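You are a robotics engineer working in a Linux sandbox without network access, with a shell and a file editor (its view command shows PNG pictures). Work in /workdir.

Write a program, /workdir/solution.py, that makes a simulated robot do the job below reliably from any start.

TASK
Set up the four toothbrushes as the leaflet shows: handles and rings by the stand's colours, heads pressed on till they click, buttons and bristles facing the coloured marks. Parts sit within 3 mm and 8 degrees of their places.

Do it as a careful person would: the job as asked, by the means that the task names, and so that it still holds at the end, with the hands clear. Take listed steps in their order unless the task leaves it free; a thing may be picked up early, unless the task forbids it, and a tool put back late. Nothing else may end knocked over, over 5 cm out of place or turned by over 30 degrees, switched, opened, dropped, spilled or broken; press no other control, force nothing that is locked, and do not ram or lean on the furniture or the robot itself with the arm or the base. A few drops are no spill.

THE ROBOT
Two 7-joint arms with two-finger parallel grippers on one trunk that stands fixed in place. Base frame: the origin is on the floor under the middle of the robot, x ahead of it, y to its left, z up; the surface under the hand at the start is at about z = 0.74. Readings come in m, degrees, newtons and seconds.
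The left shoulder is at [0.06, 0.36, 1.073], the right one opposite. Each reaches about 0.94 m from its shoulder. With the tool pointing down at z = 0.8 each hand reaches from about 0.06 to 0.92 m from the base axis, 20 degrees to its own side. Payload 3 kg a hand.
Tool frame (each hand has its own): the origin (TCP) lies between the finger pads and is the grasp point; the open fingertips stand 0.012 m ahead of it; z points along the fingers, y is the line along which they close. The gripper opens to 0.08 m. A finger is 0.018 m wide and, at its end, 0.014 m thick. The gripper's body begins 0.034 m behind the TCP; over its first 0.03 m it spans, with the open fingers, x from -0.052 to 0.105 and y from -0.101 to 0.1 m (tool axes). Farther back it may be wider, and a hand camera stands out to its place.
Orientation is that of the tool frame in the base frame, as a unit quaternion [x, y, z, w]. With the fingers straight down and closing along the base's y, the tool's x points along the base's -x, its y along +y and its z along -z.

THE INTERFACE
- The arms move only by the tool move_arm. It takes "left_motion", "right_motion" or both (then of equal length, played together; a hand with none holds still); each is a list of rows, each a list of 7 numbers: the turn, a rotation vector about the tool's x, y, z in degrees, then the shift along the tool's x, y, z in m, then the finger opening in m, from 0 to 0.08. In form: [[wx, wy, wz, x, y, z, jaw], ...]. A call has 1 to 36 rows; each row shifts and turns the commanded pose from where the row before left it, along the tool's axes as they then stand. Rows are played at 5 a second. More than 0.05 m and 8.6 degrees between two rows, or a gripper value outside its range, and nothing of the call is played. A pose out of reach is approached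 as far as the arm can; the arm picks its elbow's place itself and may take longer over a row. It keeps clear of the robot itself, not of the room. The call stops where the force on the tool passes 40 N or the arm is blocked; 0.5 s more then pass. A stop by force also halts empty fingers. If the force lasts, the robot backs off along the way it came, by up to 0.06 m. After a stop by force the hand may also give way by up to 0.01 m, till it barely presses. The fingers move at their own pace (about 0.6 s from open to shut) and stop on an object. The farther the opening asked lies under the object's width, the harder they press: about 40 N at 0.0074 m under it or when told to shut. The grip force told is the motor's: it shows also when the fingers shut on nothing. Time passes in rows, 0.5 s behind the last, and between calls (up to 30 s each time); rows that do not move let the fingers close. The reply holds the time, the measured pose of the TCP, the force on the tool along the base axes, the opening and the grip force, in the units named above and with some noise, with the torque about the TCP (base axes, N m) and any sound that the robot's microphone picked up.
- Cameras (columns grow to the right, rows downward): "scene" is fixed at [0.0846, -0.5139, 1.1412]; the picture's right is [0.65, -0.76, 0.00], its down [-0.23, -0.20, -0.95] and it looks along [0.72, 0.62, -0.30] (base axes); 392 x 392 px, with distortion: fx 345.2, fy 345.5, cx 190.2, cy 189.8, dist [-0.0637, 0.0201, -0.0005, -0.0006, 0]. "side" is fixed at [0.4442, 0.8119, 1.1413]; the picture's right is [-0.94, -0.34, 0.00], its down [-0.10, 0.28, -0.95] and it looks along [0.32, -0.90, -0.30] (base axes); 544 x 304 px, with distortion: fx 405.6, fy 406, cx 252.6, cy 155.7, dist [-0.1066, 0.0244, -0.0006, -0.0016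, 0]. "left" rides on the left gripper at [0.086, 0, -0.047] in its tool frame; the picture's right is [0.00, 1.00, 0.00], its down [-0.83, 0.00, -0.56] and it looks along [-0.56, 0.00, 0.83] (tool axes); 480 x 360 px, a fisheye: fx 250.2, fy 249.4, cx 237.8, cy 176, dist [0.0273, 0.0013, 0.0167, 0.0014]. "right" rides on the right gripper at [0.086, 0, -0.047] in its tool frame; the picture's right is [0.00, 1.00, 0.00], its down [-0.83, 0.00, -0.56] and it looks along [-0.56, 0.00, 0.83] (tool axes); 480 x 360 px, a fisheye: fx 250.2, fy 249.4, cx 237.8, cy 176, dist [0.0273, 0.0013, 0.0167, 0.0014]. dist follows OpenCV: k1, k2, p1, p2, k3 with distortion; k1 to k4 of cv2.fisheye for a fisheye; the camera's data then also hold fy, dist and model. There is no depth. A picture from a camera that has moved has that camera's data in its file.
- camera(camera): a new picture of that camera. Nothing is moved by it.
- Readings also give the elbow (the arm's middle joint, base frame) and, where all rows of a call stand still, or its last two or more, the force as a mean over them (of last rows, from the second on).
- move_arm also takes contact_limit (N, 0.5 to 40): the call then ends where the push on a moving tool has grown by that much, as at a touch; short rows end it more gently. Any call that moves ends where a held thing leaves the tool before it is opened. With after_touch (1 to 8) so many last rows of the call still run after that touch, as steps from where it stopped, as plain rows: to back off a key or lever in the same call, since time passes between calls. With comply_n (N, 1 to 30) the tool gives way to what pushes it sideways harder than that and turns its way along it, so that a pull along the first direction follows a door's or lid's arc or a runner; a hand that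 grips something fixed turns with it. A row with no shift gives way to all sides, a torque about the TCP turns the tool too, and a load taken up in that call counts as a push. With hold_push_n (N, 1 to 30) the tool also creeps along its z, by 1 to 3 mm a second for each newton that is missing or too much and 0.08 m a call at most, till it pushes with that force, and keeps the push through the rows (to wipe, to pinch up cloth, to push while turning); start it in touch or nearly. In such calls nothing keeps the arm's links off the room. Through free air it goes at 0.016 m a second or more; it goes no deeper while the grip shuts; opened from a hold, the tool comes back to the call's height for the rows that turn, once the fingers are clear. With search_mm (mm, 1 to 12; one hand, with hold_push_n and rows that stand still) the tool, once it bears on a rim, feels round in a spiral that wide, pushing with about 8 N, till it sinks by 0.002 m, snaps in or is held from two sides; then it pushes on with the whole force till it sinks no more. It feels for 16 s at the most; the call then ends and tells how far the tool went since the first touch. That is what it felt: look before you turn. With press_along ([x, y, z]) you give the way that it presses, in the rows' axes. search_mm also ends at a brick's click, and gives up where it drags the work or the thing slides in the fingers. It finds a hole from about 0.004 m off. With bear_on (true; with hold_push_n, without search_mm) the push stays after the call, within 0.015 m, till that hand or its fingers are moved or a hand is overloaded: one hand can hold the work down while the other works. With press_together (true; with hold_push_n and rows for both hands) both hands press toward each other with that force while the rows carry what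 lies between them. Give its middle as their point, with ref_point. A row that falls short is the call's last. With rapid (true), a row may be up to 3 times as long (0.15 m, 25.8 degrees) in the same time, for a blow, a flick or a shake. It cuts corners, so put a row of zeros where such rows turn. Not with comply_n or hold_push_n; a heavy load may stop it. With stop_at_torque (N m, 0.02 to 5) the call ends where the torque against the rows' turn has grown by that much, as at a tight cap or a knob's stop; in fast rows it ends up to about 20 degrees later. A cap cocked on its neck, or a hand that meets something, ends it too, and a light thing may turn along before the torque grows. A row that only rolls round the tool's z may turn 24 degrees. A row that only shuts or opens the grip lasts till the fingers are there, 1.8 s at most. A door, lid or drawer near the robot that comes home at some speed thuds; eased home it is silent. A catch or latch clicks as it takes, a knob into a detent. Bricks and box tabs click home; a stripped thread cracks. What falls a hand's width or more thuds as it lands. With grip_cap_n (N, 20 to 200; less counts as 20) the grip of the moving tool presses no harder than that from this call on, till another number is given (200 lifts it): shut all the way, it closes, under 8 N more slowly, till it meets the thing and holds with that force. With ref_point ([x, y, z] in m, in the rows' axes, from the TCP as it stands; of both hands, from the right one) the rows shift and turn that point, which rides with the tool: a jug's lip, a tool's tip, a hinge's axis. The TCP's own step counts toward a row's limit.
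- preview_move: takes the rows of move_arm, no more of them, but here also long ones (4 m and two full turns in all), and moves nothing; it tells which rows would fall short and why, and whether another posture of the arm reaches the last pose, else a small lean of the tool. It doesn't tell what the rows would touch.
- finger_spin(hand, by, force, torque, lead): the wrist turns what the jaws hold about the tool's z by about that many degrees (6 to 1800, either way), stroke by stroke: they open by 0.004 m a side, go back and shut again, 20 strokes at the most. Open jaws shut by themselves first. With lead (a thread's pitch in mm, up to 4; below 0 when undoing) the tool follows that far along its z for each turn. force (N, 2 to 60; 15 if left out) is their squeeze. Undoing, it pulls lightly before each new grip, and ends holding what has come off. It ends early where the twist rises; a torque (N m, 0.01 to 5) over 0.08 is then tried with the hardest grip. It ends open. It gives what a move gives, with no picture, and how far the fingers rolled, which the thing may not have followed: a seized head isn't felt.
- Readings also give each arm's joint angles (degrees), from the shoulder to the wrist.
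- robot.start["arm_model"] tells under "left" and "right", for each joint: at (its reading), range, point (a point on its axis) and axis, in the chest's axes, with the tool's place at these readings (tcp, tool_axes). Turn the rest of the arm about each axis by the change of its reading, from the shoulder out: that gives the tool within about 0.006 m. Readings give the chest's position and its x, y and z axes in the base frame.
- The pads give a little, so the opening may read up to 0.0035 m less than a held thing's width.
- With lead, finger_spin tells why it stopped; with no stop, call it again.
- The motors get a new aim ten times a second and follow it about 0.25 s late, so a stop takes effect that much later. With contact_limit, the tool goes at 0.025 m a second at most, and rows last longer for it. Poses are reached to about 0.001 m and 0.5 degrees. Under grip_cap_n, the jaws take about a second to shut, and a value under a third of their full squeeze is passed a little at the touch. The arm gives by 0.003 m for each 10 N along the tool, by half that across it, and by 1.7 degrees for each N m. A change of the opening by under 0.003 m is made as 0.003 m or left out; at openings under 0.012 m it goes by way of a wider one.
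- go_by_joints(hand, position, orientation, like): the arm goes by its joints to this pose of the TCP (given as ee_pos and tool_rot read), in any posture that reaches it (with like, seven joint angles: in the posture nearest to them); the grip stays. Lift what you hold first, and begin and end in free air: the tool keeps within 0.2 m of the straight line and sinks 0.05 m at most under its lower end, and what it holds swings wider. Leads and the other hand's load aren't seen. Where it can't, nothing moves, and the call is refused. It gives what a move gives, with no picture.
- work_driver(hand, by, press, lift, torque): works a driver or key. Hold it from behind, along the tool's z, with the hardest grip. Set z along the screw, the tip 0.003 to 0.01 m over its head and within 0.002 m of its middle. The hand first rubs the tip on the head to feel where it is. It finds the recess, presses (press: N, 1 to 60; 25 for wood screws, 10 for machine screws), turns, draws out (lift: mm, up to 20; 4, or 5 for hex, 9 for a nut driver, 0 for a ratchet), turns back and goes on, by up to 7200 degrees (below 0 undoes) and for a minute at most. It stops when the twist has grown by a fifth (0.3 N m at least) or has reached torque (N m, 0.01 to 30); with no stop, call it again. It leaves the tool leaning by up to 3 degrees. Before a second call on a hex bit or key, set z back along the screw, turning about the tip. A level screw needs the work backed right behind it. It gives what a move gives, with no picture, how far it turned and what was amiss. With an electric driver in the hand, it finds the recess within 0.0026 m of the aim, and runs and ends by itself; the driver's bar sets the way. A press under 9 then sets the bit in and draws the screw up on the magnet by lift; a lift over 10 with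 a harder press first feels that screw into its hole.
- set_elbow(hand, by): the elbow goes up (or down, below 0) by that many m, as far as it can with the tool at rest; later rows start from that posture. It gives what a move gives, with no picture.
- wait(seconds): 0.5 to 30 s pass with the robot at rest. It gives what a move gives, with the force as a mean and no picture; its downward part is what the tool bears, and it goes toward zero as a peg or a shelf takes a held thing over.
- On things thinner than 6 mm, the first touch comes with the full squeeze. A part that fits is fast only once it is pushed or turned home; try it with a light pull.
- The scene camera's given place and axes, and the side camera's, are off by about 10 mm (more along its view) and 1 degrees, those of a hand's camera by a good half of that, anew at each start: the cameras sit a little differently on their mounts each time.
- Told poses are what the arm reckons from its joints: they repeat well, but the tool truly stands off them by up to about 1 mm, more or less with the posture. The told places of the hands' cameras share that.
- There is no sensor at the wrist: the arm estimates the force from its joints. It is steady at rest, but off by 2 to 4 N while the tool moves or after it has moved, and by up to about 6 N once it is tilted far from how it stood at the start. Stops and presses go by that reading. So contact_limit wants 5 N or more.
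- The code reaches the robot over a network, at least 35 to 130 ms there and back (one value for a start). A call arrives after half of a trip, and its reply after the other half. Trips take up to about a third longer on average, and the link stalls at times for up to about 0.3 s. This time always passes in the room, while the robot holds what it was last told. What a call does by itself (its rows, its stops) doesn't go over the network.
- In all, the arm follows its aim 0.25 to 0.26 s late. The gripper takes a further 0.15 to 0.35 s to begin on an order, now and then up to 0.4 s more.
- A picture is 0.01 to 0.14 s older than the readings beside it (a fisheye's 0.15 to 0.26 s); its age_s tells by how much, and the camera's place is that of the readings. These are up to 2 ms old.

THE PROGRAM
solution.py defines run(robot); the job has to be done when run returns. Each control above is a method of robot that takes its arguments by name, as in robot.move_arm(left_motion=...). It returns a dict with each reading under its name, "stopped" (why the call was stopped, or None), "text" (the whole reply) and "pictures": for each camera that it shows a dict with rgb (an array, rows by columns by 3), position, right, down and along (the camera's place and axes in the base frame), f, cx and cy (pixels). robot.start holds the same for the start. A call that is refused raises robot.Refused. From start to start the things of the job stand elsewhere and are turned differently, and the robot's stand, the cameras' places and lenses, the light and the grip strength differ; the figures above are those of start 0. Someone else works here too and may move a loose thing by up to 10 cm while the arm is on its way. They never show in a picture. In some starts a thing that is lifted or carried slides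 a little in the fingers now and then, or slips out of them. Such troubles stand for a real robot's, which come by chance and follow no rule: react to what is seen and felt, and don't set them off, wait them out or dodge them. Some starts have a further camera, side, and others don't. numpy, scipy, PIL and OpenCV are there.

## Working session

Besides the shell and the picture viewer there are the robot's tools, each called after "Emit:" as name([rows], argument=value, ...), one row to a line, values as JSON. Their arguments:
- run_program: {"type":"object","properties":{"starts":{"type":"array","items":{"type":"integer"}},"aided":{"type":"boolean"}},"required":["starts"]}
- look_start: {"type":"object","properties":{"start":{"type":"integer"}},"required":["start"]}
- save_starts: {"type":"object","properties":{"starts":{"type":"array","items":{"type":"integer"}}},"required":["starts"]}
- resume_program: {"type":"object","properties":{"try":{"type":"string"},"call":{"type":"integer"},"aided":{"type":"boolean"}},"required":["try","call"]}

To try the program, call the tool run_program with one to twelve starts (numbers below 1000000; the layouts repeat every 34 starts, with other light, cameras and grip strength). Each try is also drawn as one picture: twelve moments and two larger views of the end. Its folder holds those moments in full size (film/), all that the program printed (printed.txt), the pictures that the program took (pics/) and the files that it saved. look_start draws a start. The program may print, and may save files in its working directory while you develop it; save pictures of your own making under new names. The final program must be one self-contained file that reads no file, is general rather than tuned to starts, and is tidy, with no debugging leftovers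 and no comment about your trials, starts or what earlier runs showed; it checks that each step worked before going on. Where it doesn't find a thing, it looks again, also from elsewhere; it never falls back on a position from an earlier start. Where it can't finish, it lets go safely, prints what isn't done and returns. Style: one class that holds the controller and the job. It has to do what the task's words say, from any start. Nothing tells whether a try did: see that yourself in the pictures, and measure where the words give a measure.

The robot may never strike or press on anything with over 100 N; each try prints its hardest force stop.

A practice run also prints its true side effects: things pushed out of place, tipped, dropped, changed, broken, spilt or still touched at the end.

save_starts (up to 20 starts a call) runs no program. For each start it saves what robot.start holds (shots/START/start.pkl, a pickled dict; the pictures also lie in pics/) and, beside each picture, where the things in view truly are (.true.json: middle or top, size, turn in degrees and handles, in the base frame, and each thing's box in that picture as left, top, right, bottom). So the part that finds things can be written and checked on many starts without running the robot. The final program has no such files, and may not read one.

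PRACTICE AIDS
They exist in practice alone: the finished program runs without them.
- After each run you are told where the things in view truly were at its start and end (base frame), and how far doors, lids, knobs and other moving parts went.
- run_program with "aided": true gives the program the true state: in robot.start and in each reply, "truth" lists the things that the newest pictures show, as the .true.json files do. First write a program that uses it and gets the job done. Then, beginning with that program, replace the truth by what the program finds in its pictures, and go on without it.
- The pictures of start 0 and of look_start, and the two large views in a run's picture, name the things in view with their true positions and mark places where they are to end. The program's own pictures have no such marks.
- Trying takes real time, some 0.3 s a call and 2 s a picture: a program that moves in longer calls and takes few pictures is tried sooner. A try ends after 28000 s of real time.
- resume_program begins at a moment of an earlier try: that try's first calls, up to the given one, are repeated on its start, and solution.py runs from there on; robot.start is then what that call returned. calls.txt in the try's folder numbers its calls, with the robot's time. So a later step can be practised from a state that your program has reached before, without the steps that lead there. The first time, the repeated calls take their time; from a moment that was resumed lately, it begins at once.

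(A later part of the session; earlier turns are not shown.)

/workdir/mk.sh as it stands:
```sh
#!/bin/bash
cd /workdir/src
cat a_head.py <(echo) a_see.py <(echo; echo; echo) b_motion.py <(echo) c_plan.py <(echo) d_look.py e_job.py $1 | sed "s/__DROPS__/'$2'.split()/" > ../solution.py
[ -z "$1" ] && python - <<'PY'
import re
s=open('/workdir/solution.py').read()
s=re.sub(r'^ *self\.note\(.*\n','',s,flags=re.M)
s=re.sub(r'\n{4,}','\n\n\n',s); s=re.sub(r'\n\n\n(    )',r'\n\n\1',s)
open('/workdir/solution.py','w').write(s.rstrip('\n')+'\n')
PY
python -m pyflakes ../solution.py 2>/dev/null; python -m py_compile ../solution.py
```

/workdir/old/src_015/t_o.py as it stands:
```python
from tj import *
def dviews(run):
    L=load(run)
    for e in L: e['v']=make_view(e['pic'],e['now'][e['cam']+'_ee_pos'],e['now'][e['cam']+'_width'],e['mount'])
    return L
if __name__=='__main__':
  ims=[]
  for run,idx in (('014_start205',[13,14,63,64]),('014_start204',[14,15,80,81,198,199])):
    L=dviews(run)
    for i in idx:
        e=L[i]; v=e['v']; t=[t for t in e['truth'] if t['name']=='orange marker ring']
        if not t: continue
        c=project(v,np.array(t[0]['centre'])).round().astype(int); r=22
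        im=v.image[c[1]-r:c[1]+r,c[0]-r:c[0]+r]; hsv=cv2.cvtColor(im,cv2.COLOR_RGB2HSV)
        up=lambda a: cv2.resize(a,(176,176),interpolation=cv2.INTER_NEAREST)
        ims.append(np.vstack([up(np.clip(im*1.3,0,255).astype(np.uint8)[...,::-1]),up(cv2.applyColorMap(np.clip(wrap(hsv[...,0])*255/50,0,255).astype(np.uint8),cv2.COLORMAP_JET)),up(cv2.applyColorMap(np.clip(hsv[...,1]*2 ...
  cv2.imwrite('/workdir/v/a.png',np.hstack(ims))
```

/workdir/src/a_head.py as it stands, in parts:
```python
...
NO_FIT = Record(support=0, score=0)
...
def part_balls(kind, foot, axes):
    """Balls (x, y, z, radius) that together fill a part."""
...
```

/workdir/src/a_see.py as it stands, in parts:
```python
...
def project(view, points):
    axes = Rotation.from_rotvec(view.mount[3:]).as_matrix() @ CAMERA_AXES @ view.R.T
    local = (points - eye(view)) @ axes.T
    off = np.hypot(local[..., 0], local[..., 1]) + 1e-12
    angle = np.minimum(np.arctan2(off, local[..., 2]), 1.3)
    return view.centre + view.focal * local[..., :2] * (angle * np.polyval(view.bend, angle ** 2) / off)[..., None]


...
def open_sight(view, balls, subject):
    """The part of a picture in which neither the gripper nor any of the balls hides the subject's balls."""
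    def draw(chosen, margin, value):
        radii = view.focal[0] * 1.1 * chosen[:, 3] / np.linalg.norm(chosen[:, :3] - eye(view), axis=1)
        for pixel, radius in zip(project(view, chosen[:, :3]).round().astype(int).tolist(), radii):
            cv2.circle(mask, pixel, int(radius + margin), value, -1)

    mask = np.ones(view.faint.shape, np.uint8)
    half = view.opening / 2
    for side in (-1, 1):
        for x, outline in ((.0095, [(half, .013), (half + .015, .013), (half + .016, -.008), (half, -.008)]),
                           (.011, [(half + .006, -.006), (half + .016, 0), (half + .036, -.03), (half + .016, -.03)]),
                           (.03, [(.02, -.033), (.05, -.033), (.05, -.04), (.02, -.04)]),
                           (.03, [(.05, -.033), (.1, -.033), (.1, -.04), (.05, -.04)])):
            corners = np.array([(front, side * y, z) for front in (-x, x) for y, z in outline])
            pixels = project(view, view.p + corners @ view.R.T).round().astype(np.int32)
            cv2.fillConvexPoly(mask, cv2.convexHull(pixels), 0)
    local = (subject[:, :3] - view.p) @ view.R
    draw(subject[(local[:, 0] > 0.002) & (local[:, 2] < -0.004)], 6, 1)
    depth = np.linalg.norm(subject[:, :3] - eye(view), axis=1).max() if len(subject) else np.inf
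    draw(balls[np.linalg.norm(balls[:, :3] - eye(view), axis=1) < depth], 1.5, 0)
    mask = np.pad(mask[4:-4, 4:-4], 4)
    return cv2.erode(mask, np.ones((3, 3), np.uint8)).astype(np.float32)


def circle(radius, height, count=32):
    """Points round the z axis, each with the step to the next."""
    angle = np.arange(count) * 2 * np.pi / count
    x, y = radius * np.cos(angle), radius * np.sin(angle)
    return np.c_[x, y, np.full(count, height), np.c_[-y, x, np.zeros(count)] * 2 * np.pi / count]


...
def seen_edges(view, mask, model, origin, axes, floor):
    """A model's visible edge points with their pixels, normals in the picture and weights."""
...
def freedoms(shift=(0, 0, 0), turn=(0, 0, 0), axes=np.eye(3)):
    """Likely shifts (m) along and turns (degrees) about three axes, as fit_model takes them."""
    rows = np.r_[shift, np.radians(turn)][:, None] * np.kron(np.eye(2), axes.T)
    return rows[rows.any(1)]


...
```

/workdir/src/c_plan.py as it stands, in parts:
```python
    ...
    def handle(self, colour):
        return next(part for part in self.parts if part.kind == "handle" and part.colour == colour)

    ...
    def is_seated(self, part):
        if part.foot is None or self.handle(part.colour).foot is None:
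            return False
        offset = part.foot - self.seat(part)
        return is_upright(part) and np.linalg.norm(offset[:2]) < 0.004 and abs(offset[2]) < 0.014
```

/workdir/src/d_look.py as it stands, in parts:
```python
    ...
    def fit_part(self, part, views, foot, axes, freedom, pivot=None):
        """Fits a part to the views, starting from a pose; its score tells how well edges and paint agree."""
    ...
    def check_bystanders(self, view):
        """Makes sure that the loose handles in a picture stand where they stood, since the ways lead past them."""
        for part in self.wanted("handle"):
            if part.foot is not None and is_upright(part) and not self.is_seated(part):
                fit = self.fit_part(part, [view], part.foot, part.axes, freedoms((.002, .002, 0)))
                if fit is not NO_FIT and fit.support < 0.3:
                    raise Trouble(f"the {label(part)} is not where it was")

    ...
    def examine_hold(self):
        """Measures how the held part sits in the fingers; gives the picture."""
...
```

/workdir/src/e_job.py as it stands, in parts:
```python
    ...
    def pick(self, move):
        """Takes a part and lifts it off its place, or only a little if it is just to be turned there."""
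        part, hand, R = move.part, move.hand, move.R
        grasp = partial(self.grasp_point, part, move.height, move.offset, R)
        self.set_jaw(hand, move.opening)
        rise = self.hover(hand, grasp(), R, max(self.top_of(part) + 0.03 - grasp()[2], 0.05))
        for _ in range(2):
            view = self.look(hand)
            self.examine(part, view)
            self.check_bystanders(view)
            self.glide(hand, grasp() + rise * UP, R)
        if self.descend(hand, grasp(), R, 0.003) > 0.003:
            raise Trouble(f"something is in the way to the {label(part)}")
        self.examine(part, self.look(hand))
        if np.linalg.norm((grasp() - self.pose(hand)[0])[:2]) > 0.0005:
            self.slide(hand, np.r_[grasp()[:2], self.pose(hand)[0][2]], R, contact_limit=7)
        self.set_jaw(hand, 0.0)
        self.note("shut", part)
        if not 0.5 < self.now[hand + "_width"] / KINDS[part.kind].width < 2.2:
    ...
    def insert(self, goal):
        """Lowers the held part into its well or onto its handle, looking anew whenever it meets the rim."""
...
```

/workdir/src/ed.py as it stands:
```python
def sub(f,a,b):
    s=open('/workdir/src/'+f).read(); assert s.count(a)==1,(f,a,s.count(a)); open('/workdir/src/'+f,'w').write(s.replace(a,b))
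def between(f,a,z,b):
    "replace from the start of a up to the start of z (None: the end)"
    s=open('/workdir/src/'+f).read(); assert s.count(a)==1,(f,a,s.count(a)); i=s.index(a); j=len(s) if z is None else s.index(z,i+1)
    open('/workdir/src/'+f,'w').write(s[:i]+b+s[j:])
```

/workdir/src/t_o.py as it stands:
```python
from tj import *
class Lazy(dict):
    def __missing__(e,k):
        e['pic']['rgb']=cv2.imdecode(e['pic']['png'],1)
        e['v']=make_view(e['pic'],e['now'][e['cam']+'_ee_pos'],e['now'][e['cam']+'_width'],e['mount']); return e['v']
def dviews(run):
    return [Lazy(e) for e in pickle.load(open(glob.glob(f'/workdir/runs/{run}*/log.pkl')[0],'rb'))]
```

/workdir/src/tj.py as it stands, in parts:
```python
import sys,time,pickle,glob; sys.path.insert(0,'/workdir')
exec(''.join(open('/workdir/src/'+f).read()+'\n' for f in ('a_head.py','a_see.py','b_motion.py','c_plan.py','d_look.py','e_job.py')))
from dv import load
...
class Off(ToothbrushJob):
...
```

Emit:
run_program(starts=[240,241,242,243,244,245,246,247,248,249,250,251], aided=true)

```text
start 240: the program ran to its end; ended at 718 s after 584 calls; force stops 0; side effects: none; picture: runs/029_start240/film.png
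truly, at the start (base frame, m): blue toothbrush handle middle [0.601, 0.293, 0.828], turned -86.0 degrees; blue marker ring middle [0.619, -0.157, 0.768], turned -70.0 degrees; green toothbrush handle middle [0.732, 0.491, 0.828], turned -112.0 degrees; green marker ring middle [0.585, -0.063, 0.768], turned -70.0 degrees; pink toothbrush handle middle [0.633, 0.434, 0.828], turned -68.0 degrees; pink marker ring middle [0.636, -0.204, 0.768], turned -70.0 degrees; orange toothbrush handle middle [0.666, 0.267, 0.828], turned -127.0 degrees; orange marker ring middle [0.602, -0.11, 0.768], turned -70.0 degrees; brush head middle [0.635, -0.044, 0.79], turned -90.0 degrees; brush head middle [0.653, -0.092, 0.79], turned -55.0 degrees; brush head middle [0.67, -0.138, 0.79], turned -70.0 degrees; brush head middle [0.688, -0.186, 0.79], turned -40.0 degrees; brush head board middle [0.637, -0.124, 0.754], turned -70.0 degrees; toothbrush charging stand middle [0.778, 0.1, 0.755], turned -90.0 degrees
truly, at the end (base frame, m): blue toothbrush handle middle [0.787, 0.186, 0.835], turned -91.0 degrees; blue marker ring middle [0.787, 0.186, 0.9], turned -85.0 degrees; green toothbrush handle middle [0.787, 0.129, 0.835], turned -92.0 degrees; green marker ring middle [0.787, 0.128, 0.9], turned -65.0 degrees; pink toothbrush handle middle [0.786, 0.071, 0.835], turned -90.0 degrees; pink marker ring middle [0.786, 0.071, 0.9], turned -41.0 degrees; orange toothbrush handle middle [0.787, 0.013, 0.835], turned -90.0 degrees; orange marker ring middle [0.787, 0.013, 0.9], turned -69.0 degrees; brush head middle [0.785, 0.186, 0.94], turned -91.0 degrees; brush head middle [0.785, 0.129, 0.94], turned -90.0 degrees; brush head middle [0.784, 0.071, 0.94], turned -90.0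 degrees; brush head middle [0.785, 0.013, 0.94], turned -90.0 degrees
All four toothbrushes are set up.
moves 13 []

start 241: the program ran to its end; ended at 715 s after 593 calls; force stops 0; side effects: none; picture: runs/029_start241/film.png
truly, at the start (base frame, m): blue toothbrush handle middle [0.594, 0.117, 0.828], turned -93.0 degrees; blue marker ring middle [0.747, -0.338, 0.768], turned -70.0 degrees; green toothbrush handle middle [0.937, 0.234, 0.828], turned -118.0 degrees; green marker ring middle [0.712, -0.244, 0.768], turned -70.0 degrees; pink toothbrush handle middle [0.789, 0.302, 0.828], turned -55.0 degrees; pink marker ring middle [0.764, -0.385, 0.768], turned -70.0 degrees; orange toothbrush handle middle [0.83, 0.155, 0.828], turned -91.0 degrees; orange marker ring middle [0.73, -0.291, 0.768], turned -70.0 degrees; brush head middle [0.763, -0.225, 0.79], turned -90.0 degrees; brush head middle [0.781, -0.272, 0.79], turned -55.0 degrees; brush head middle [0.798, -0.319, 0.79], turned -70.0 degrees; brush head middle [0.816, -0.367, 0.79], turned -40.0 degrees; brush head board middle [0.764, -0.305, 0.754], turned -70.0 degrees; toothbrush charging stand middle [0.778, -0.05, 0.755], turned -90.0 degrees
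truly, at the end (base frame, m): blue toothbrush handle middle [0.786, 0.038, 0.835], turned -91.0 degrees; blue marker ring middle [0.786, 0.038, 0.9], turned -79.0 degrees; green toothbrush handle middle [0.786, -0.022, 0.835], turned -90.0 degrees; green marker ring middle [0.786, -0.021, 0.9], turned -81.0 degrees; pink toothbrush handle middle [0.787, -0.079, 0.835], turned -89.0 degrees; pink marker ring middle [0.787, -0.079, 0.9], turned -51.0 degrees; orange toothbrush handle middle [0.786, -0.137, 0.835], turned -91.0 degrees; orange marker ring middle [0.786, -0.136, 0.9], turned -73.0 degrees; brush head middle [0.784, 0.038, 0.94], turned -90.0 degrees; brush head middle [0.784, -0.022, 0.94], turned -89.0 degrees; brush head middle [0.785, -0.079, 0.94], turned -88.0 degrees; brush head middle [0.784, -0.137, 0.94], turned -89.0 degrees
All four toothbrushes are set up.
moves 13 []

start 242: the program ran to its end; ended at 929 s after 716 calls; force stops 0; side effects: none; picture: runs/029_start242/film.png
truly, at the start (base frame, m): blue toothbrush handle middle [0.716, 0.183, 0.828], turned -81.0 degrees; blue marker ring middle [0.644, -0.23, 0.768], turned -86.0 degrees; green toothbrush handle middle [0.936, 0.3, 0.828], turned -98.0 degrees; green marker ring middle [0.638, -0.131, 0.768], turned -86.0 degrees; pink toothbrush handle middle [0.746, 0.372, 0.828], turned -94.0 degrees; pink marker ring middle [0.647, -0.28, 0.768], turned -86.0 degrees; orange toothbrush handle middle [0.777, 0.194, 0.828], turned -73.0 degrees; orange marker ring middle [0.641, -0.181, 0.768], turned -86.0 degrees; brush head middle [0.692, -0.127, 0.79], turned -106.0 degrees; brush head middle [0.695, -0.177, 0.79], turned -71.0 degrees; brush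 head middle [0.698, -0.227, 0.79], turned -86.0 degrees; brush head middle [0.702, -0.278, 0.79], turned -56.0 degrees; brush head board middle [0.671, -0.204, 0.754], turned -86.0 degrees
truly, at the end (base frame, m): blue toothbrush handle middle [0.837, 0.087, 0.835], turned -93.0 degrees; blue marker ring middle [0.837, 0.087, 0.9], turned -92.0 degrees; green toothbrush handle middle [0.836, 0.028, 0.835], turned -91.0 degrees; green marker ring middle [0.836, 0.028, 0.9], turned -60.0 degrees; pink toothbrush handle middle [0.836, -0.028, 0.835], turned -90.0 degrees; pink marker ring middle [0.835, -0.028, 0.9], turned -93.0 degrees; orange toothbrush handle middle [0.836, -0.086, 0.835], turned -89.0 degrees; orange marker ring middle [0.836, -0.086, 0.9], turned -92.0 degrees; brush head middle [0.835, 0.087, 0.94], turned -90.0 degrees; brush head middle [0.834, 0.028, 0.94], turned -91.0 degrees; brush head middle [0.834, -0.028, 0.94], turned -91.0 degrees; brush head middle [0.835, -0.086, 0.941], turned -91.0 degrees
All four toothbrushes are set up.
moves 16 []

start 243: the program ran to its end; ended at 854 s after 650 calls; force stops 0; side effects: none; picture: runs/029_start243/film.png
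truly, at the start (base frame, m): blue toothbrush handle middle [0.726, 0.299, 0.828], turned -70.0 degrees; blue marker ring middle [0.751, -0.303, 0.768], turned -57.0 degrees; green toothbrush handle middle [0.76, 0.364, 0.828], turned -140.0 degrees; green marker ring middle [0.697, -0.219, 0.768], turned -57.0 degrees; pink toothbrush handle middle [0.703, 0.424, 0.828], turned -43.0 degrees; pink marker ring middle [0.779, -0.345, 0.768], turned -57.0 degrees; orange toothbrush handle middle [0.737, 0.228, 0.828], turned -70.0 degrees; orange marker ring middle [0.724, -0.261, 0.768], turned -57.0 degrees; brush head middle [0.742, -0.189, 0.79], turned -77.0 degrees; brush head middle [0.77, -0.232, 0.79], turned -42.0 degrees; brush head middle [0.797, -0.273, 0.79], turned -57.0 degrees; brush head middle [0.825, -0.316, 0.79], turned -27.0 degrees; brush head board middle [0.761, -0.267, 0.754], turned -57.0 degrees
truly, at the end (base frame, m): blue toothbrush handle middle [0.787, 0.137, 0.835], turned -90.0 degrees; blue marker ring middle [0.787, 0.136, 0.9], turned -71.0 degrees; green toothbrush handle middle [0.786, 0.08, 0.835], turned -89.0 degrees; green marker ring middle [0.787, 0.08, 0.9], turned -40.0 degrees; pink toothbrush handle middle [0.786, 0.022, 0.835], turned -91.0 degrees; pink marker ring middle [0.786, 0.022, 0.9], turned -61.0 degrees; orange toothbrush handle middle [0.787, -0.037, 0.835], turned -90.0 degrees; orange marker ring middle [0.787, -0.037, 0.9], turned -58.0 degrees; brush head middle [0.785, 0.137, 0.94], turned -88.0 degrees; brush head middle [0.785, 0.08, 0.94], turned -89.0 degrees; brush head middle [0.784, 0.022, 0.94], turned -89.0 degrees; brush head middle [0.785, -0.037, 0.94], turned -91.0 degrees
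All four toothbrushes are set up.
moves 14 []

start 244: the program ran to its end; ended at 795 s after 660 calls; force stops 0; side effects: none; picture: runs/029_start244/film.png
truly, at the start (base frame, m): blue toothbrush handle middle [0.774, 0.297, 0.828], turned -45.0 degrees; blue marker ring middle [0.737, -0.255, 0.768], turned -77.0 degrees; green toothbrush handle middle [0.98, 0.417, 0.828], turned -115.0 degrees; green marker ring middle [0.714, -0.158, 0.768], turned -77.0 degrees; pink toothbrush handle middle [0.785, 0.387, 0.828], turned -48.0 degrees; pink marker ring middle [0.749, -0.304, 0.768], turned -77.0 degrees; orange toothbrush handle middle [0.722, 0.228, 0.828], turned -135.0 degrees; orange marker ring middle [0.726, -0.206, 0.768], turned -77.0 degrees; brush head middle [0.767, -0.145, 0.79], turned -97.0 degrees; brush head middle [0.779, -0.194, 0.79], turned -62.0 degrees; brush head middle [0.79, -0.242, 0.79], turned -77.0 degrees; brush head middle [0.802, -0.292, 0.79], turned -47.0 degrees; brush head board middle [0.759, -0.224, 0.754], turned -77.0 degrees; toothbrush charging stand middle [0.828, 0.1, 0.755], turned -90.0 degrees
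truly, at the end (base frame, m): blue toothbrush handle middle [0.836, 0.187, 0.835], turned -92.0 degrees; blue marker ring middle [0.836, 0.187, 0.9], turned -58.0 degrees; green toothbrush handle middle [0.837, 0.128, 0.835], turned -90.0 degrees; green marker ring middle [0.837, 0.128, 0.9], turned -59.0 degrees; pink toothbrush handle middle [0.835, 0.071, 0.835], turned -91.0 degrees; pink marker ring middle [0.836, 0.071, 0.9], turned -71.0 degrees; orange toothbrush handle middle [0.836, 0.013, 0.835], turned -91.0 degrees; orange marker ring middle [0.836, 0.013, 0.9], turned -77.0 degrees; brush head middle [0.834, 0.187, 0.94], turned -90.0 degrees; brush head middle [0.835, 0.128, 0.94], turned -90.0 degrees; brush head middle [0.834, 0.071, 0.94], turned -91.0 degrees; brush head middle [0.835, 0.013, 0.94], turned -89.0 degrees
All four toothbrushes are set up.
moves 15 []

start 245: the program ran to its end; ended at 751 s after 581 calls; force stops 0; side effects: none; picture: runs/029_start245/film.png
truly, at the start (base frame, m): blue toothbrush handle middle [0.743, 0.177, 0.828], turned -30.0 degrees; blue marker ring middle [0.608, -0.212, 0.768], turned -89.0 degrees; green toothbrush handle middle [0.864, 0.374, 0.828], turned -134.0 degrees; green marker ring middle [0.606, -0.112, 0.768], turned -89.0 degrees; pink toothbrush handle middle [0.602, 0.217, 0.828], turned -83.0 degrees; pink marker ring middle [0.609, -0.262, 0.768], turned -89.0 degrees; orange toothbrush handle middle [0.886, 0.201, 0.828], turned -131.0 degrees; orange marker ring middle [0.607, -0.162, 0.768], turned -89.0 degrees; brush head middle [0.66, -0.111, 0.79], turned -109.0 degrees; brush head middle [0.661, -0.162, 0.79], turned -74.0 degrees; brush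 head middle [0.662, -0.211, 0.79], turned -89.0 degrees; brush head middle [0.663, -0.262, 0.79], turned -59.0 degrees; brush head board middle [0.635, -0.187, 0.754], turned -89.0 degrees; toothbrush charging stand middle [0.778, 0.0, 0.755], turned -90.0 degrees
truly, at the end (base frame, m): blue toothbrush handle middle [0.787, 0.087, 0.835], turned -90.0 degrees; blue marker ring middle [0.787, 0.087, 0.9], turned -95.0 degrees; green toothbrush handle middle [0.787, 0.029, 0.835], turned -91.0 degrees; green marker ring middle [0.786, 0.029, 0.9], turned -60.0 degrees; pink toothbrush handle middle [0.787, -0.029, 0.835], turned -94.0 degrees; pink marker ring middle [0.787, -0.029, 0.9], turned -69.0 degrees; orange toothbrush handle middle [0.787, -0.087, 0.835], turned -92.0 degrees; orange marker ring middle [0.786, -0.087, 0.9], turned -73.0 degrees; brush head middle [0.785, 0.087, 0.94], turned -90.0 degrees; brush head middle [0.785, 0.029, 0.94], turned -90.0 degrees; brush head middle [0.785, -0.029, 0.94], turned -90.0 degrees; brush head middle [0.785, -0.087, 0.941], turned -89.0 degrees
All four toothbrushes are set up.
moves 13 []

start 246: the program ran to its end; ended at 759 s after 593 calls; force stops 0; side effects: none; picture: runs/029_start246/film.png
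truly, at the start (base frame, m): blue toothbrush handle middle [0.695, 0.359, 0.828], turned -64.0 degrees; blue marker ring middle [0.714, -0.178, 0.768], turned -116.0 degrees; green toothbrush handle middle [0.837, 0.453, 0.828], turned -147.0 degrees; green marker ring middle [0.757, -0.088, 0.768], turned -116.0 degrees; pink toothbrush handle middle [0.775, 0.377, 0.828], turned -46.0 degrees; pink marker ring middle [0.692, -0.223, 0.768], turned -116.0 degrees; orange toothbrush handle middle [0.952, 0.288, 0.828], turned -132.0 degrees; orange marker ring middle [0.735, -0.133, 0.768], turned -116.0 degrees; brush head middle [0.806, -0.111, 0.79], turned -136.0 degrees; brush head middle [0.784, -0.157, 0.79], turned -101.0 degrees; brush head middle [0.763, -0.202, 0.79], turned -116.0 degrees; brush head middle [0.741, -0.248, 0.79], turned -86.0 degrees; brush head board middle [0.75, -0.168, 0.754], turned -116.0 degrees; toothbrush charging stand middle [0.828, 0.15, 0.755], turned -90.0 degrees
truly, at the end (base frame, m): blue toothbrush handle middle [0.836, 0.237, 0.835], turned -90.0 degrees; blue marker ring middle [0.836, 0.237, 0.9], turned -98.0 degrees; green toothbrush handle middle [0.837, 0.179, 0.835], turned -91.0 degrees; green marker ring middle [0.837, 0.179, 0.9], turned -110.0 degrees; pink toothbrush handle middle [0.837, 0.12, 0.835], turned -90.0 degrees; pink marker ring middle [0.836, 0.12, 0.9], turned -77.0 degrees; orange toothbrush handle middle [0.837, 0.063, 0.835], turned -90.0 degrees; orange marker ring middle [0.837, 0.063, 0.9], turned -99.0 degrees; brush head middle [0.834, 0.237, 0.94], turned -90.0 degrees; brush head middle [0.835, 0.179, 0.94], turned -89.0 degrees; brush head middle [0.835, 0.12, 0.94],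 turned -90.0 degrees; brush head middle [0.835, 0.063, 0.94], turned -90.0 degrees
All four toothbrushes are set up.
moves 13 []

start 247: the program ran to its end; ended at 722 s after 588 calls; force stops 0; side effects: none; picture: runs/029_start247/film.png
truly, at the start (base frame, m): blue toothbrush handle middle [0.705, 0.22, 0.828], turned -40.0 degrees; blue marker ring middle [0.69, -0.295, 0.768], turned -115.0 degrees; green toothbrush handle middle [0.736, 0.329, 0.828], turned -108.0 degrees; green marker ring middle [0.731, -0.204, 0.768], turned -115.0 degrees; pink toothbrush handle middle [0.611, 0.304, 0.828], turned -80.0 degrees; pink marker ring middle [0.669, -0.341, 0.768], turned -115.0 degrees; orange toothbrush handle middle [0.794, 0.229, 0.828], turned -115.0 degrees; orange marker ring middle [0.71, -0.25, 0.768], turned -115.0 degrees; brush head middle [0.781, -0.226, 0.79], turned -135.0 degrees; brush head middle [0.76, -0.273, 0.79], turned -100.0 degrees; brush head middle [0.739, -0.318, 0.79], turned -115.0 degrees; brush head middle [0.718, -0.364, 0.79], turned -85.0 degrees; brush head board middle [0.725, -0.284, 0.754], turned -115.0 degrees; toothbrush charging stand middle [0.778, 0.05, 0.755], turned -90.0 degrees
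truly, at the end (base frame, m): blue toothbrush handle middle [0.786, 0.137, 0.835], turned -92.0 degrees; blue marker ring middle [0.786, 0.137, 0.9], turned -48.0 degrees; green toothbrush handle middle [0.786, 0.08, 0.835], turned -90.0 degrees; green marker ring middle [0.786, 0.08, 0.9], turned -99.0 degrees; pink toothbrush handle middle [0.787, 0.021, 0.835], turned -90.0 degrees; pink marker ring middle [0.787, 0.021, 0.9], turned -99.0 degrees; orange toothbrush handle middle [0.786, -0.036, 0.835], turned -90.0 degrees; orange marker ring middle [0.786, -0.036, 0.9], turned -70.0 degrees; brush head middle [0.784, 0.137, 0.94], turned -90.0 degrees; brush head middle [0.784, 0.08, 0.94], turned -91.0 degrees; brush head middle [0.785, 0.021, 0.94], turned -90.0 degrees; brush head middle [0.785, -0.036, 0.94], turned -90.0 degrees
All four toothbrushes are set up.
moves 13 []

start 248: the program ran to its end; ended at 735 s after 601 calls; force stops 0; side effects: none; picture: runs/029_start248/film.png
truly, at the start (base frame, m): blue toothbrush handle middle [0.717, 0.378, 0.828], turned -66.0 degrees; blue marker ring middle [0.75, -0.204, 0.768], turned -61.0 degrees; green toothbrush handle middle [0.831, 0.483, 0.828], turned -108.0 degrees; green marker ring middle [0.701, -0.116, 0.768], turned -61.0 degrees; pink toothbrush handle middle [0.819, 0.413, 0.828], turned -54.0 degrees; pink marker ring middle [0.775, -0.247, 0.768], turned -61.0 degrees; orange toothbrush handle middle [0.913, 0.285, 0.828], turned -85.0 degrees; orange marker ring middle [0.726, -0.16, 0.768], turned -61.0 degrees; brush head middle [0.748, -0.089, 0.79], turned -81.0 degrees; brush head middle [0.773, -0.134, 0.79], turned -46.0 degrees; brush head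 middle [0.797, -0.177, 0.79], turned -61.0 degrees; brush head middle [0.822, -0.221, 0.79], turned -31.0 degrees; brush head board middle [0.762, -0.168, 0.754], turned -61.0 degrees; toothbrush charging stand middle [0.778, 0.1, 0.755], turned -90.0 degrees
truly, at the end (base frame, m): blue toothbrush handle middle [0.787, 0.187, 0.835], turned -89.0 degrees; blue marker ring middle [0.787, 0.187, 0.9], turned -79.0 degrees; green toothbrush handle middle [0.786, 0.13, 0.835], turned -92.0 degrees; green marker ring middle [0.785, 0.13, 0.9], turned -41.0 degrees; pink toothbrush handle middle [0.786, 0.072, 0.835], turned -90.0 degrees; pink marker ring middle [0.786, 0.072, 0.9], turned -67.0 degrees; orange toothbrush handle middle [0.786, 0.014, 0.835], turned -91.0 degrees; orange marker ring middle [0.786, 0.013, 0.9], turned -63.0 degrees; brush head middle [0.785, 0.187, 0.94], turned -89.0 degrees; brush head middle [0.784, 0.13, 0.94], turned -91.0 degrees; brush head middle [0.784, 0.072, 0.94], turned -90.0 degrees; brush head middle [0.785, 0.014, 0.94], turned -89.0 degrees
All four toothbrushes are set up.
moves 13 []

start 249: the program ran to its end; ended at 703 s after 553 calls; force stops 0; side effects: none; picture: runs/029_start249/film.png
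truly, at the start (base frame, m): blue toothbrush handle middle [0.724, 0.283, 0.828], turned -81.0 degrees; blue marker ring middle [0.615, -0.25, 0.768], turned -110.0 degrees; green toothbrush handle middle [0.797, 0.388, 0.828], turned -102.0 degrees; green marker ring middle [0.649, -0.156, 0.768], turned -110.0 degrees; pink toothbrush handle middle [0.606, 0.392, 0.828], turned -82.0 degrees; pink marker ring middle [0.598, -0.297, 0.768], turned -110.0 degrees; orange toothbrush handle middle [0.755, 0.22, 0.828], turned -121.0 degrees; orange marker ring middle [0.632, -0.203, 0.768], turned -110.0 degrees; brush head middle [0.701, -0.174, 0.79], turned -130.0 degrees; brush head middle [0.683, -0.222, 0.79], turned -95.0 degrees; brush head middle [0.666, -0.268, 0.79], turned -110.0 degrees; brush head middle [0.649, -0.316, 0.79], turned -80.0 degrees; brush head board middle [0.65, -0.236, 0.754], turned -110.0 degrees; toothbrush charging stand middle [0.778, 0.05, 0.755], turned -90.0 degrees
truly, at the end (base frame, m): blue toothbrush handle middle [0.786, 0.137, 0.835], turned -91.0 degrees; blue marker ring middle [0.786, 0.138, 0.9], turned -100.0 degrees; green toothbrush handle middle [0.785, 0.079, 0.835], turned -92.0 degrees; green marker ring middle [0.785, 0.079, 0.9], turned -86.0 degrees; pink toothbrush handle middle [0.787, 0.021, 0.835], turned -93.0 degrees; pink marker ring middle [0.786, 0.021, 0.9], turned -94.0 degrees; orange toothbrush handle middle [0.786, -0.037, 0.835], turned -90.0 degrees; orange marker ring middle [0.786, -0.037, 0.9], turned -63.0 degrees; brush head middle [0.785, 0.137, 0.941], turned -90.0 degrees; brush head middle [0.784, 0.079, 0.94], turned -89.0 degrees; brush head middle [0.785, 0.021, 0.94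], turned -90.0 degrees; brush head middle [0.784, -0.037, 0.94], turned -91.0 degrees
All four toothbrushes are set up.
moves 12 []

start 250: the program ran to its end; ended at 1330 s after 902 calls; force stops 0; side effects: none; picture: runs/029_start250/film.png
truly, at the start (base frame, m): blue toothbrush handle middle [0.721, 0.37, 0.828], turned -31.0 degrees; blue marker ring middle [0.698, -0.147, 0.768], turned -88.0 degrees; green toothbrush handle middle [0.96, 0.486, 0.828], turned -96.0 degrees; green marker ring middle [0.695, -0.047, 0.768], turned -88.0 degrees; pink toothbrush handle middle [0.808, 0.461, 0.828], turned -90.0 degrees; pink marker ring middle [0.699, -0.197, 0.768], turned -88.0 degrees; orange toothbrush handle middle [0.749, 0.25, 0.828], turned -97.0 degrees; orange marker ring middle [0.696, -0.097, 0.768], turned -88.0 degrees; brush head middle [0.749, -0.045, 0.79], turned -108.0 degrees; brush head middle [0.751, -0.096, 0.79], turned -73.0 degrees; brush head middle [0.752, -0.145, 0.79], turned -88.0 degrees; brush head middle [0.753, -0.196, 0.79], turned -58.0 degrees
truly, at the end (base frame, m): blue toothbrush handle middle [0.837, 0.237, 0.835], turned -90.0 degrees; blue marker ring middle [0.836, 0.237, 0.9], turned -82.0 degrees; green toothbrush handle middle [0.837, 0.178, 0.835], turned -92.0 degrees; green marker ring middle [0.837, 0.178, 0.9], turned -64.0 degrees; pink toothbrush handle middle [0.836, 0.121, 0.835], turned -90.0 degrees; pink marker ring middle [0.837, 0.121, 0.9], turned -84.0 degrees; orange toothbrush handle middle [0.836, 0.063, 0.835], turned -91.0 degrees; orange marker ring middle [0.836, 0.063, 0.9], turned -75.0 degrees; brush head middle [0.835, 0.237, 0.94], turned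 -90.0 degrees; brush head middle [0.835, 0.178, 0.94], turned -90.0 degrees; brush head middle [0.835, 0.121, 0.94], turned -90.0 degrees; brush head middle [0.834, 0.063, 0.94], turned -91.0 degrees
Looking again: the orange handle is not where it was.
Looking again: the orange handle is not where it was.
Looking again: the orange handle is not where it was.
Looking again: the orange handle is not where it was.
Looking again: the orange handle is not where it was.
Looking again: the orange handle is not where it was.
Looking again: the orange handle is not where it was.
All four toothbrushes are set up.
moves 19 ['TROUBLE the orange handle is not where it was', 'TROUBLE the orange handle is not where it was', 'TROUBLE the orange handle is not where it was', 'TROUBLE the orange handle is not where it was', 'TROUBLE the orange handle is not where it was', 'TROUBLE the orange handle is not where it was', 'TROUBLE the orange handle is not where it was']

start 251: the program ran to its end; ended at 945 s after 679 calls; force stops 0; side effects: none; picture: runs/029_start251/film.png
truly, at the start (base frame, m): blue toothbrush handle middle [0.776, 0.282, 0.828], turned -57.0 degrees; blue marker ring middle [0.622, -0.237, 0.768], turned -94.0 degrees; green toothbrush handle middle [0.898, 0.463, 0.828], turned -163.0 degrees; green marker ring middle [0.629, -0.138, 0.768], turned -94.0 degrees; pink toothbrush handle middle [0.701, 0.468, 0.828], turned -88.0 degrees; pink marker ring middle [0.618, -0.287, 0.768], turned -94.0 degrees; orange toothbrush handle middle [0.834, 0.28, 0.828], turned -133.0 degrees; orange marker ring middle [0.625, -0.188, 0.768], turned -94.0 degrees; brush head middle [0.683, -0.141, 0.79], turned -114.0 degrees; brush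 head middle [0.679, -0.192, 0.79], turned -79.0 degrees; brush head middle [0.676, -0.241, 0.79], turned -94.0 degrees; brush head middle [0.673, -0.292, 0.79], turned -64.0 degrees; brush head board middle [0.651, -0.214, 0.754], turned -94.0 degrees; toothbrush charging stand middle [0.778, 0.1, 0.755], turned -90.0 degrees
truly, at the end (base frame, m): blue toothbrush handle middle [0.786, 0.188, 0.835], turned -92.0 degrees; blue marker ring middle [0.786, 0.187, 0.9], turned -91.0 degrees; green toothbrush handle middle [0.787, 0.128, 0.835], turned -89.0 degrees; green marker ring middle [0.786, 0.128, 0.9], turned -59.0 degrees; pink toothbrush handle middle [0.786, 0.072, 0.835], turned -89.0 degrees; pink marker ring middle [0.786, 0.071, 0.9], turned -91.0 degrees; orange toothbrush handle middle [0.787, 0.013, 0.835], turned -92.0 degrees; orange marker ring middle [0.787, 0.013, 0.9], turned -75.0 degrees; brush head middle [0.784, 0.188, 0.94], turned -90.0 degrees; brush head middle [0.785, 0.128, 0.94], turned -90.0 degrees; brush head middle [0.784, 0.072, 0.94], turned -91.0 degrees; brush head middle [0.785, 0.013, 0.94], turned -90.0 degrees
All four toothbrushes are set up.
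moves 13 []
```

```bash
cd /workdir; grep -n "MOVE\|TROUBLE\|examine\|locate orange handle" runs/029_start250/dev.txt | cut -c1-150 | head -40; cd src; cat > t_nb2.py <<'EOF'
from t_o import *
L=dviews('029_start250'); ims=[]
for i in [int(a) for a in sys.argv[1:]]:
    e=L[i]; J=Off(); J.stand,J.board,J.parts,J.held=pickle.loads(e['state']); v=e['v']
    h=J.handle('orange'); f=J.fit_part(h,[v],h.foot,h.axes,freedoms((.002,.002,0))); print(i,f.support,f.score)
    im=e['pic']['rgb'].copy()
    (_,mask),=f.sights; im[mask<.5]//=2
    im=cv2.resize(im,None,fx=2,fy=2)
    pts,px,_,w=seen_edges(v,mask,partial(part_edges,'handle',[]),h.foot,h.axes,0); print(w.sum())
    for p in px: cv2.circle(im,(int(p[0]*2),int(p[1]*2)),1,(0,255,0),-1)
    ims.append(im)
cv2.imwrite('/workdir/v/a.png',np.vstack(ims)[...,::-1])
EOF
```

```text
12:  65   12 locate orange handle 1 0.02 [0.834 0.063 0.747] sup 0.16 hd 179 up 1.00
13:  65   12 locate orange handle 4 0.81 [0.749 0.249 0.74] sup 0.81 hd 3 up 1.00
28:  81 MOVE green handle left tilt 40 az -4 h 0.1330 turn 4 seat  [0.96 0.484 0.74]
29: 103   15 examine sup 0.88 d [0.9 -0.1 0.0] rot  err [0.5 -1.6 -0.5] yaw+2 
30: 103 TROUBLE the orange handle is not where it was
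52: 167   23 locate orange handle 1 0.86 [0.749 0.249 0.74] sup 0.86 hd 174 up 1.00
58: 217   33 locate orange handle 1 0.80 [0.749 0.249 0.74] sup 0.80 hd 173 up 1.00
72: 230 MOVE green handle left tilt 40 az -5 h 0.1330 turn 4 seat  [0.96 0.484 0.74]
73: 243   36 examine sup 0.83 d [0.3 -0.1 0.0] rot  err [0.4 -1.7 -0.5] yaw+2 
74: 243 TROUBLE the orange handle is not where it was
90: 296   44 locate orange handle 1 0.85 [0.749 0.249 0.74] sup 0.85 hd 174 up 1.00
101: 311 MOVE green handle left tilt 40 az -5 h 0.1330 turn 4 seat  [0.96 0.484 0.74]
102: 323   47 examine sup 0.79 d [0.4 0.2 0.0] rot  err [0.3 -1.5 -0.5] yaw+2 
103: 323 TROUBLE the orange handle is not where it was
125: 385   55 locate orange handle 1 0.85 [0.749 0.249 0.74] sup 0.85 hd 173 up 1.00
131: 435   65 locate orange handle 1 0.80 [0.749 0.249 0.74] sup 0.80 hd 173 up 1.00
145: 448 MOVE green handle left tilt 40 az -5 h 0.1330 turn 5 seat  [0.96 0.485 0.74]
146: 460   68 examine sup 0.78 d [0.1 -0.1 0.0] rot  err [0.4 -1.5 -0.5] yaw+1 
147: 460 TROUBLE the orange handle is not where it was
154: 500   74 locate orange handle 1 0.85 [0.749 0.249 0.74] sup 0.85 hd 173 up 1.00
165: 509 MOVE green handle left tilt 40 az 0 h 0.1330 turn 4 seat  [0.96 0.484 0.74]
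166: 522   77 examine sup 0.84 d [0.5 -0.0 0.0] rot  err [0.4 -1.8 -0.5] yaw+2 
167: 524   78 examine sup 0.82 d [0.1 0.2 0.0] rot  err [0.5 -1.6 -0.5] yaw+2 
168: 532   79 examine sup 0.86 d [-0.6 0.5 0.0] rot  err [-0.1 -1.1 -0.5] yaw+2 
176: 555   84 examine sup 0.87 d [-0.0 -0.4 0.0] rot  err [-0.8 -1.3 -0.5] yaw+2 
177: 555 MOVE pink handle left tilt 40 az 16 h 0.1330 turn -2 seat  [0.808 0.459 0.74]
178: 561   85 examine sup 0.90 d [0.1 0.3 0.0] rot  err [0.4 -1.3 -0.5] yaw+1 
179: 564   86 examine sup 0.84 d [-0.1 0.0 0.0] rot  err [0.3 -1.3 -0.5] yaw+1 
180: 564 TROUBLE the orange handle is not where it was
187: 617   94 locate orange handle 1 0.84 [0.749 0.249 0.74] sup 0.84 hd 174 up 1.00
198: 632 MOVE pink handle left tilt 40 az 16 h 0.1330 turn -2 seat  [0.808 0.46 0.74]
199: 643   97 examine sup 0.90 d [0.4 -0.2 0.0] rot  err [0.4 -1.5 -0.5] yaw+2 
200: 645   98 examine sup 0.85 d [0.1 0.1 0.0] rot  err [0.4 -1.4 -0.5] yaw+2 
201: 645 TROUBLE the orange handle is not where it was
208: 696   106 locate orange handle 1 0.86 [0.749 0.249 0.74] sup 0.86 hd 174 up 1.00
219: 711 MOVE pink handle left tilt 40 az 15 h 0.1330 turn -0 seat  [0.808 0.46 0.74]
220: 723   109 examine sup 0.89 d [0.8 0.0 0.0] rot  err [0.5 -1.5 -0.5] yaw+0 
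221: 725   110 examine sup 0.87 d [-0.2 0.1 0.0] rot  err [0.3 -1.3 -0.5] yaw+0 
222: 725 TROUBLE the orange handle is not where it was
229: 778   118 locate orange handle 1 0.84 [0.749 0.249 0.74] sup 0.84 hd 175 up 1.00
```

```bash
cd /workdir/src; timeout 200 python t_nb2.py 15 86
```

```text
15 0.057684584419658236 0.0
15.649541350992974
86 0.25938408001898355 0.25938408001898355
24.013134510774965
```

View /workdir/v/a.png

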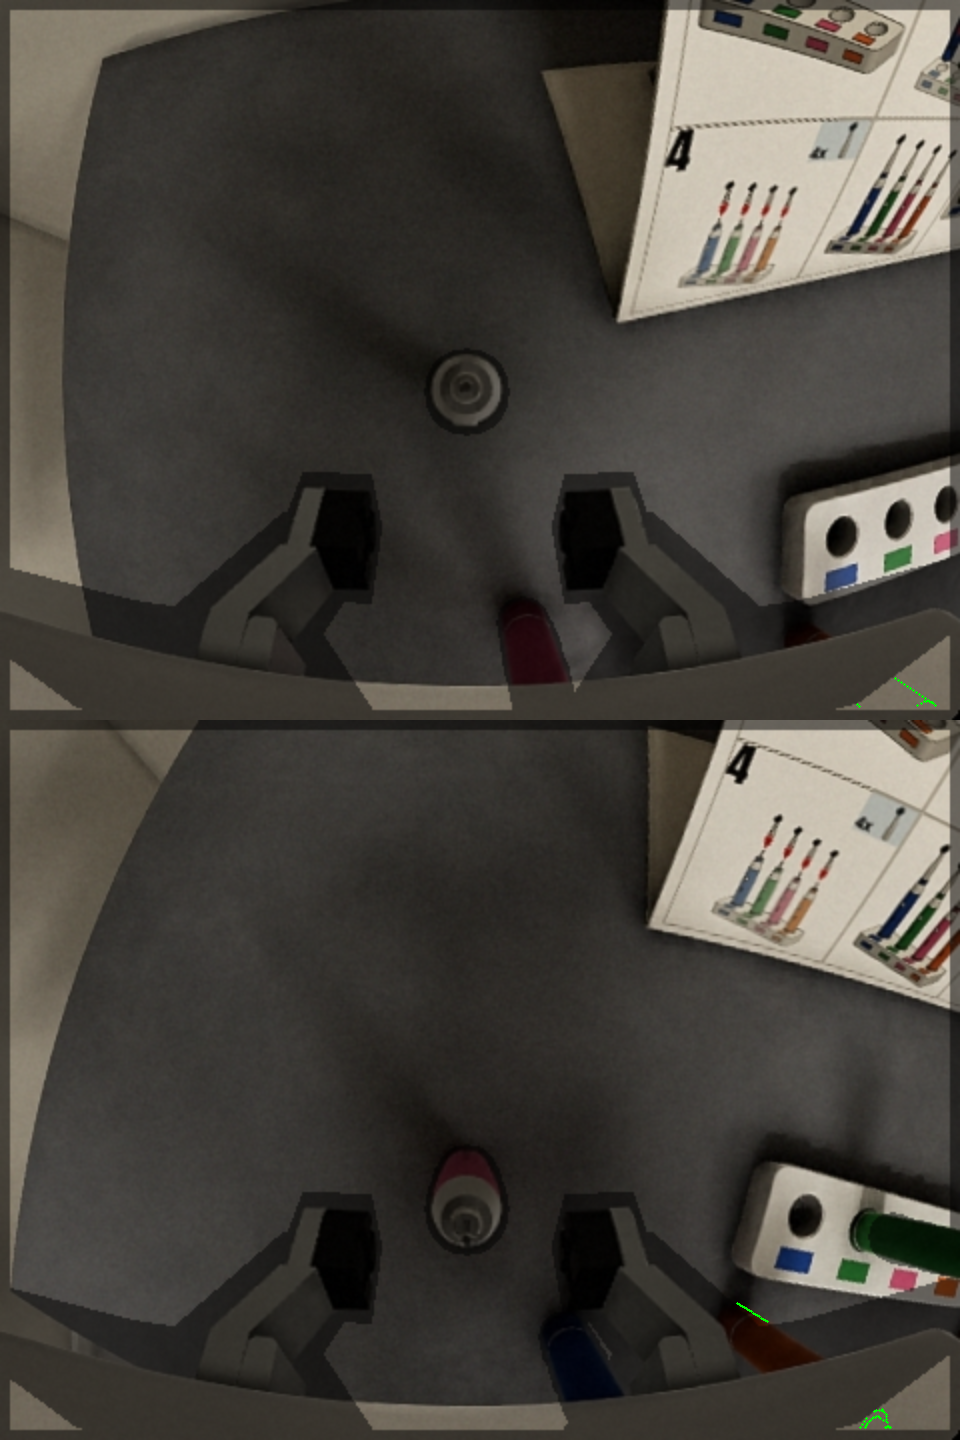

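```bash
cd /workdir; cp src/a_see.py old/a_see_before_palm.py; python - <<'EOF'
import sys; sys.path.insert(0,'src')
from ed import sub, between
sub('a_see.py','''                           (.011, [(half + .006, -.006), (half + .016, 0), (half + .036, -.03), (half + .016, -.03)]),
                           (.03, [(.02, -.033), (.05, -.033), (.05, -.04), (.02, -.04)]),
                           (.03, [(.05, -.033), (.1, -.033), (.1, -.04), (.05, -.04)])):
''','''                           (.011, [(half + .006, -.006), (half + .016, 0), (half + .036, -.03), (half + .016, -.03)])):
''')
sub('a_see.py','''    local = (subject[:, :3] - view.p) @ view.R
''','''    palm = project(view, view.p + np.linspace([.026, -.11, -.0325], [.026, .11, -.0325], 15) @ view.R.T)
    cv2.fillPoly(mask, [np.r_[palm, palm[::-1] + [0, len(mask)]].round().astype(np.int32)], 0)
    local = (subject[:, :3] - view.p) @ view.R
''')
sub('e_job.py','''            self.check_bystanders(view)
''','''            if not part.setbacks:
                self.check_bystanders(view)
''')
EOF
cd src; cat > t_palm.py <<'EOF'
from t_o import *
ims=[]
for run,tags in (('029_start250',(15,)),('029_start241',('examine_hold',)),('029_start244',(3,)),('029_start246',(1,)),('029_start248',(8,)),('029_start249',('examine_hold',))):
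    L=dviews(run); t=tags[0]
    i=t if isinstance(t,int) else [k for k,e in enumerate(L) if e['tag']==t][2 if '241' in run else -3]
    e=L[i]; v=e['v']; J=Off(); J.stand,J.board,J.parts,J.held=pickle.loads(e['state']); h=J.held
    subj=part_balls(h.part.kind,v.p+v.R@h.foot,v.R@h.axes) if h else np.zeros((0,4))
    m=open_sight(v,np.zeros((0,4)),subj); im=np.clip(e['pic']['rgb']*1.5,0,255).astype(np.uint8)
    cv2.drawContours(im,cv2.findContours(m.astype(np.uint8),cv2.RETR_LIST,cv2.CHAIN_APPROX_NONE)[0],-1,(255,255,0),1); ims.append(im[150:])
cv2.imwrite('/workdir/v/a.png',np.vstack([np.hstack(ims[i:i+2]) for i in (0,2,4)])[...,::-1])
EOF
timeout 300 python t_palm.py
```

```text
(no output)
```

View /workdir/v/a.png

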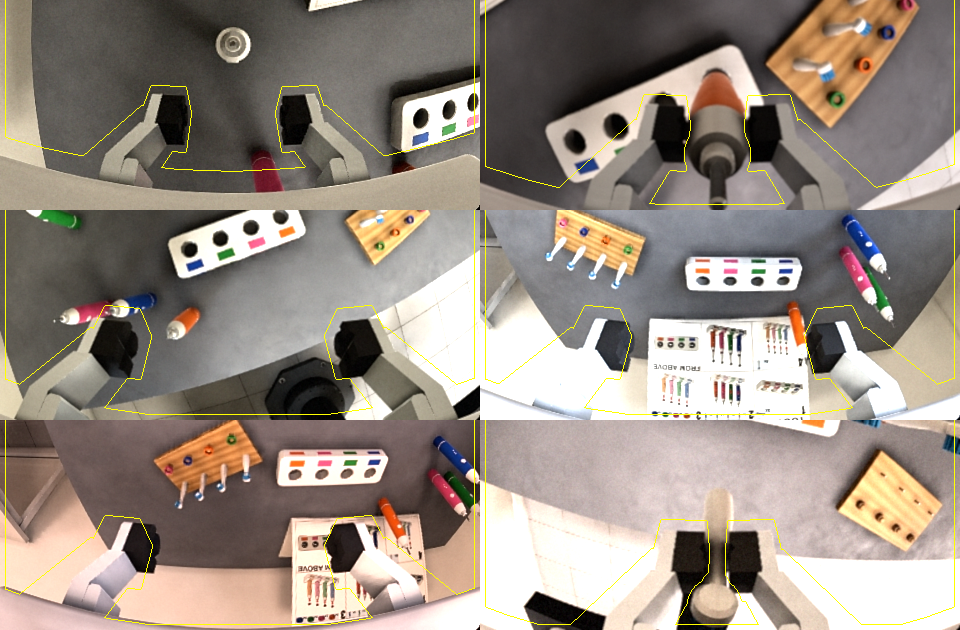

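```bash
cd /workdir/src; cat > t_cmp.py <<'EOF'
from t_o import *
new=open_sight; ns={}; exec(open('/workdir/src/a_head.py').read()+open('/workdir/old/a_see_before_palm.py').read(),ns); old=ns['open_sight']
import tj
out={}; low=[]
for run in ['029_start2%d'%i for i in (40,41,43,44,46,48,49,50)]:
    L=dviews(run)
    for i,e in enumerate(L):
        if e['tag'] not in('examine_hold','pick'): continue
        res=[]
        if e['tag']=='pick':
            J=Off(); J.stand,J.board,J.parts,J.held=pickle.loads(e['state']); tj.open_sight=new
            for h in J.parts[:4]:
                if not J.is_seated(h):
                    f=J.fit_part(h,[e['v']],h.foot,h.axes,freedoms((.002,.002,0)))
                    if f is not NO_FIT: low.append((round(f.support,2),run,i,h.colour))
        else:
          for f in (old,new):
            tj.open_sight=f
            J=Off(); J.stand,J.board,J.parts,J.held=pickle.loads(e['state']); J.look=lambda h:e['v']; J.check_hold=lambda:None
            J.examine_hold(); p=J.held.part; res.append((p.foot.copy(),p.axes.copy()))
          out.setdefault(p.kind,[]).append((np.linalg.norm(res[0][0]-res[1][0])*1e3,np.degrees(Rotation.from_matrix(res[0][1]@res[1][1].T).magnitude())))
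        e.pop('v',0); e['pic'].pop('rgb',0)
for k,v in out.items(): print(k,len(v),np.percentile(v,[50,90,100],axis=0).T.round(2).tolist())
print(sorted(low)[:8],len(low))
EOF
timeout 570 python t_cmp.py
```

```text
handle 134 [[0.0, 0.0, 0.03], [0.0, 0.0, 0.01]]
ring 131 [[0.0, 0.0, 0.0], [0.0, 0.0, 0.0]]
head 138 [[0.0, 0.02, 0.23], [0.0, 0.03, 0.14]]
[(0.55, '029_start248', 34, 'green'), (0.59, '029_start241', 18, 'green'), (0.63, '029_start241', 41, 'blue'), (0.66, '029_start241', 42, 'blue'), (0.66, '029_start243', 17, 'blue'), (0.67, '029_start240', 17, 'green'), (0.67, '029_start240', 25, 'pink'), (0.67, '029_start243', 17, 'green')] 227
```

```bash
cd /workdir; ./mk.sh; python tidy.py; cp solution.py old/final_v3.py; ./mk.sh z_dev.py ""
```

```text
unused top: ['__init__']
attrs never read: {'white'}
```

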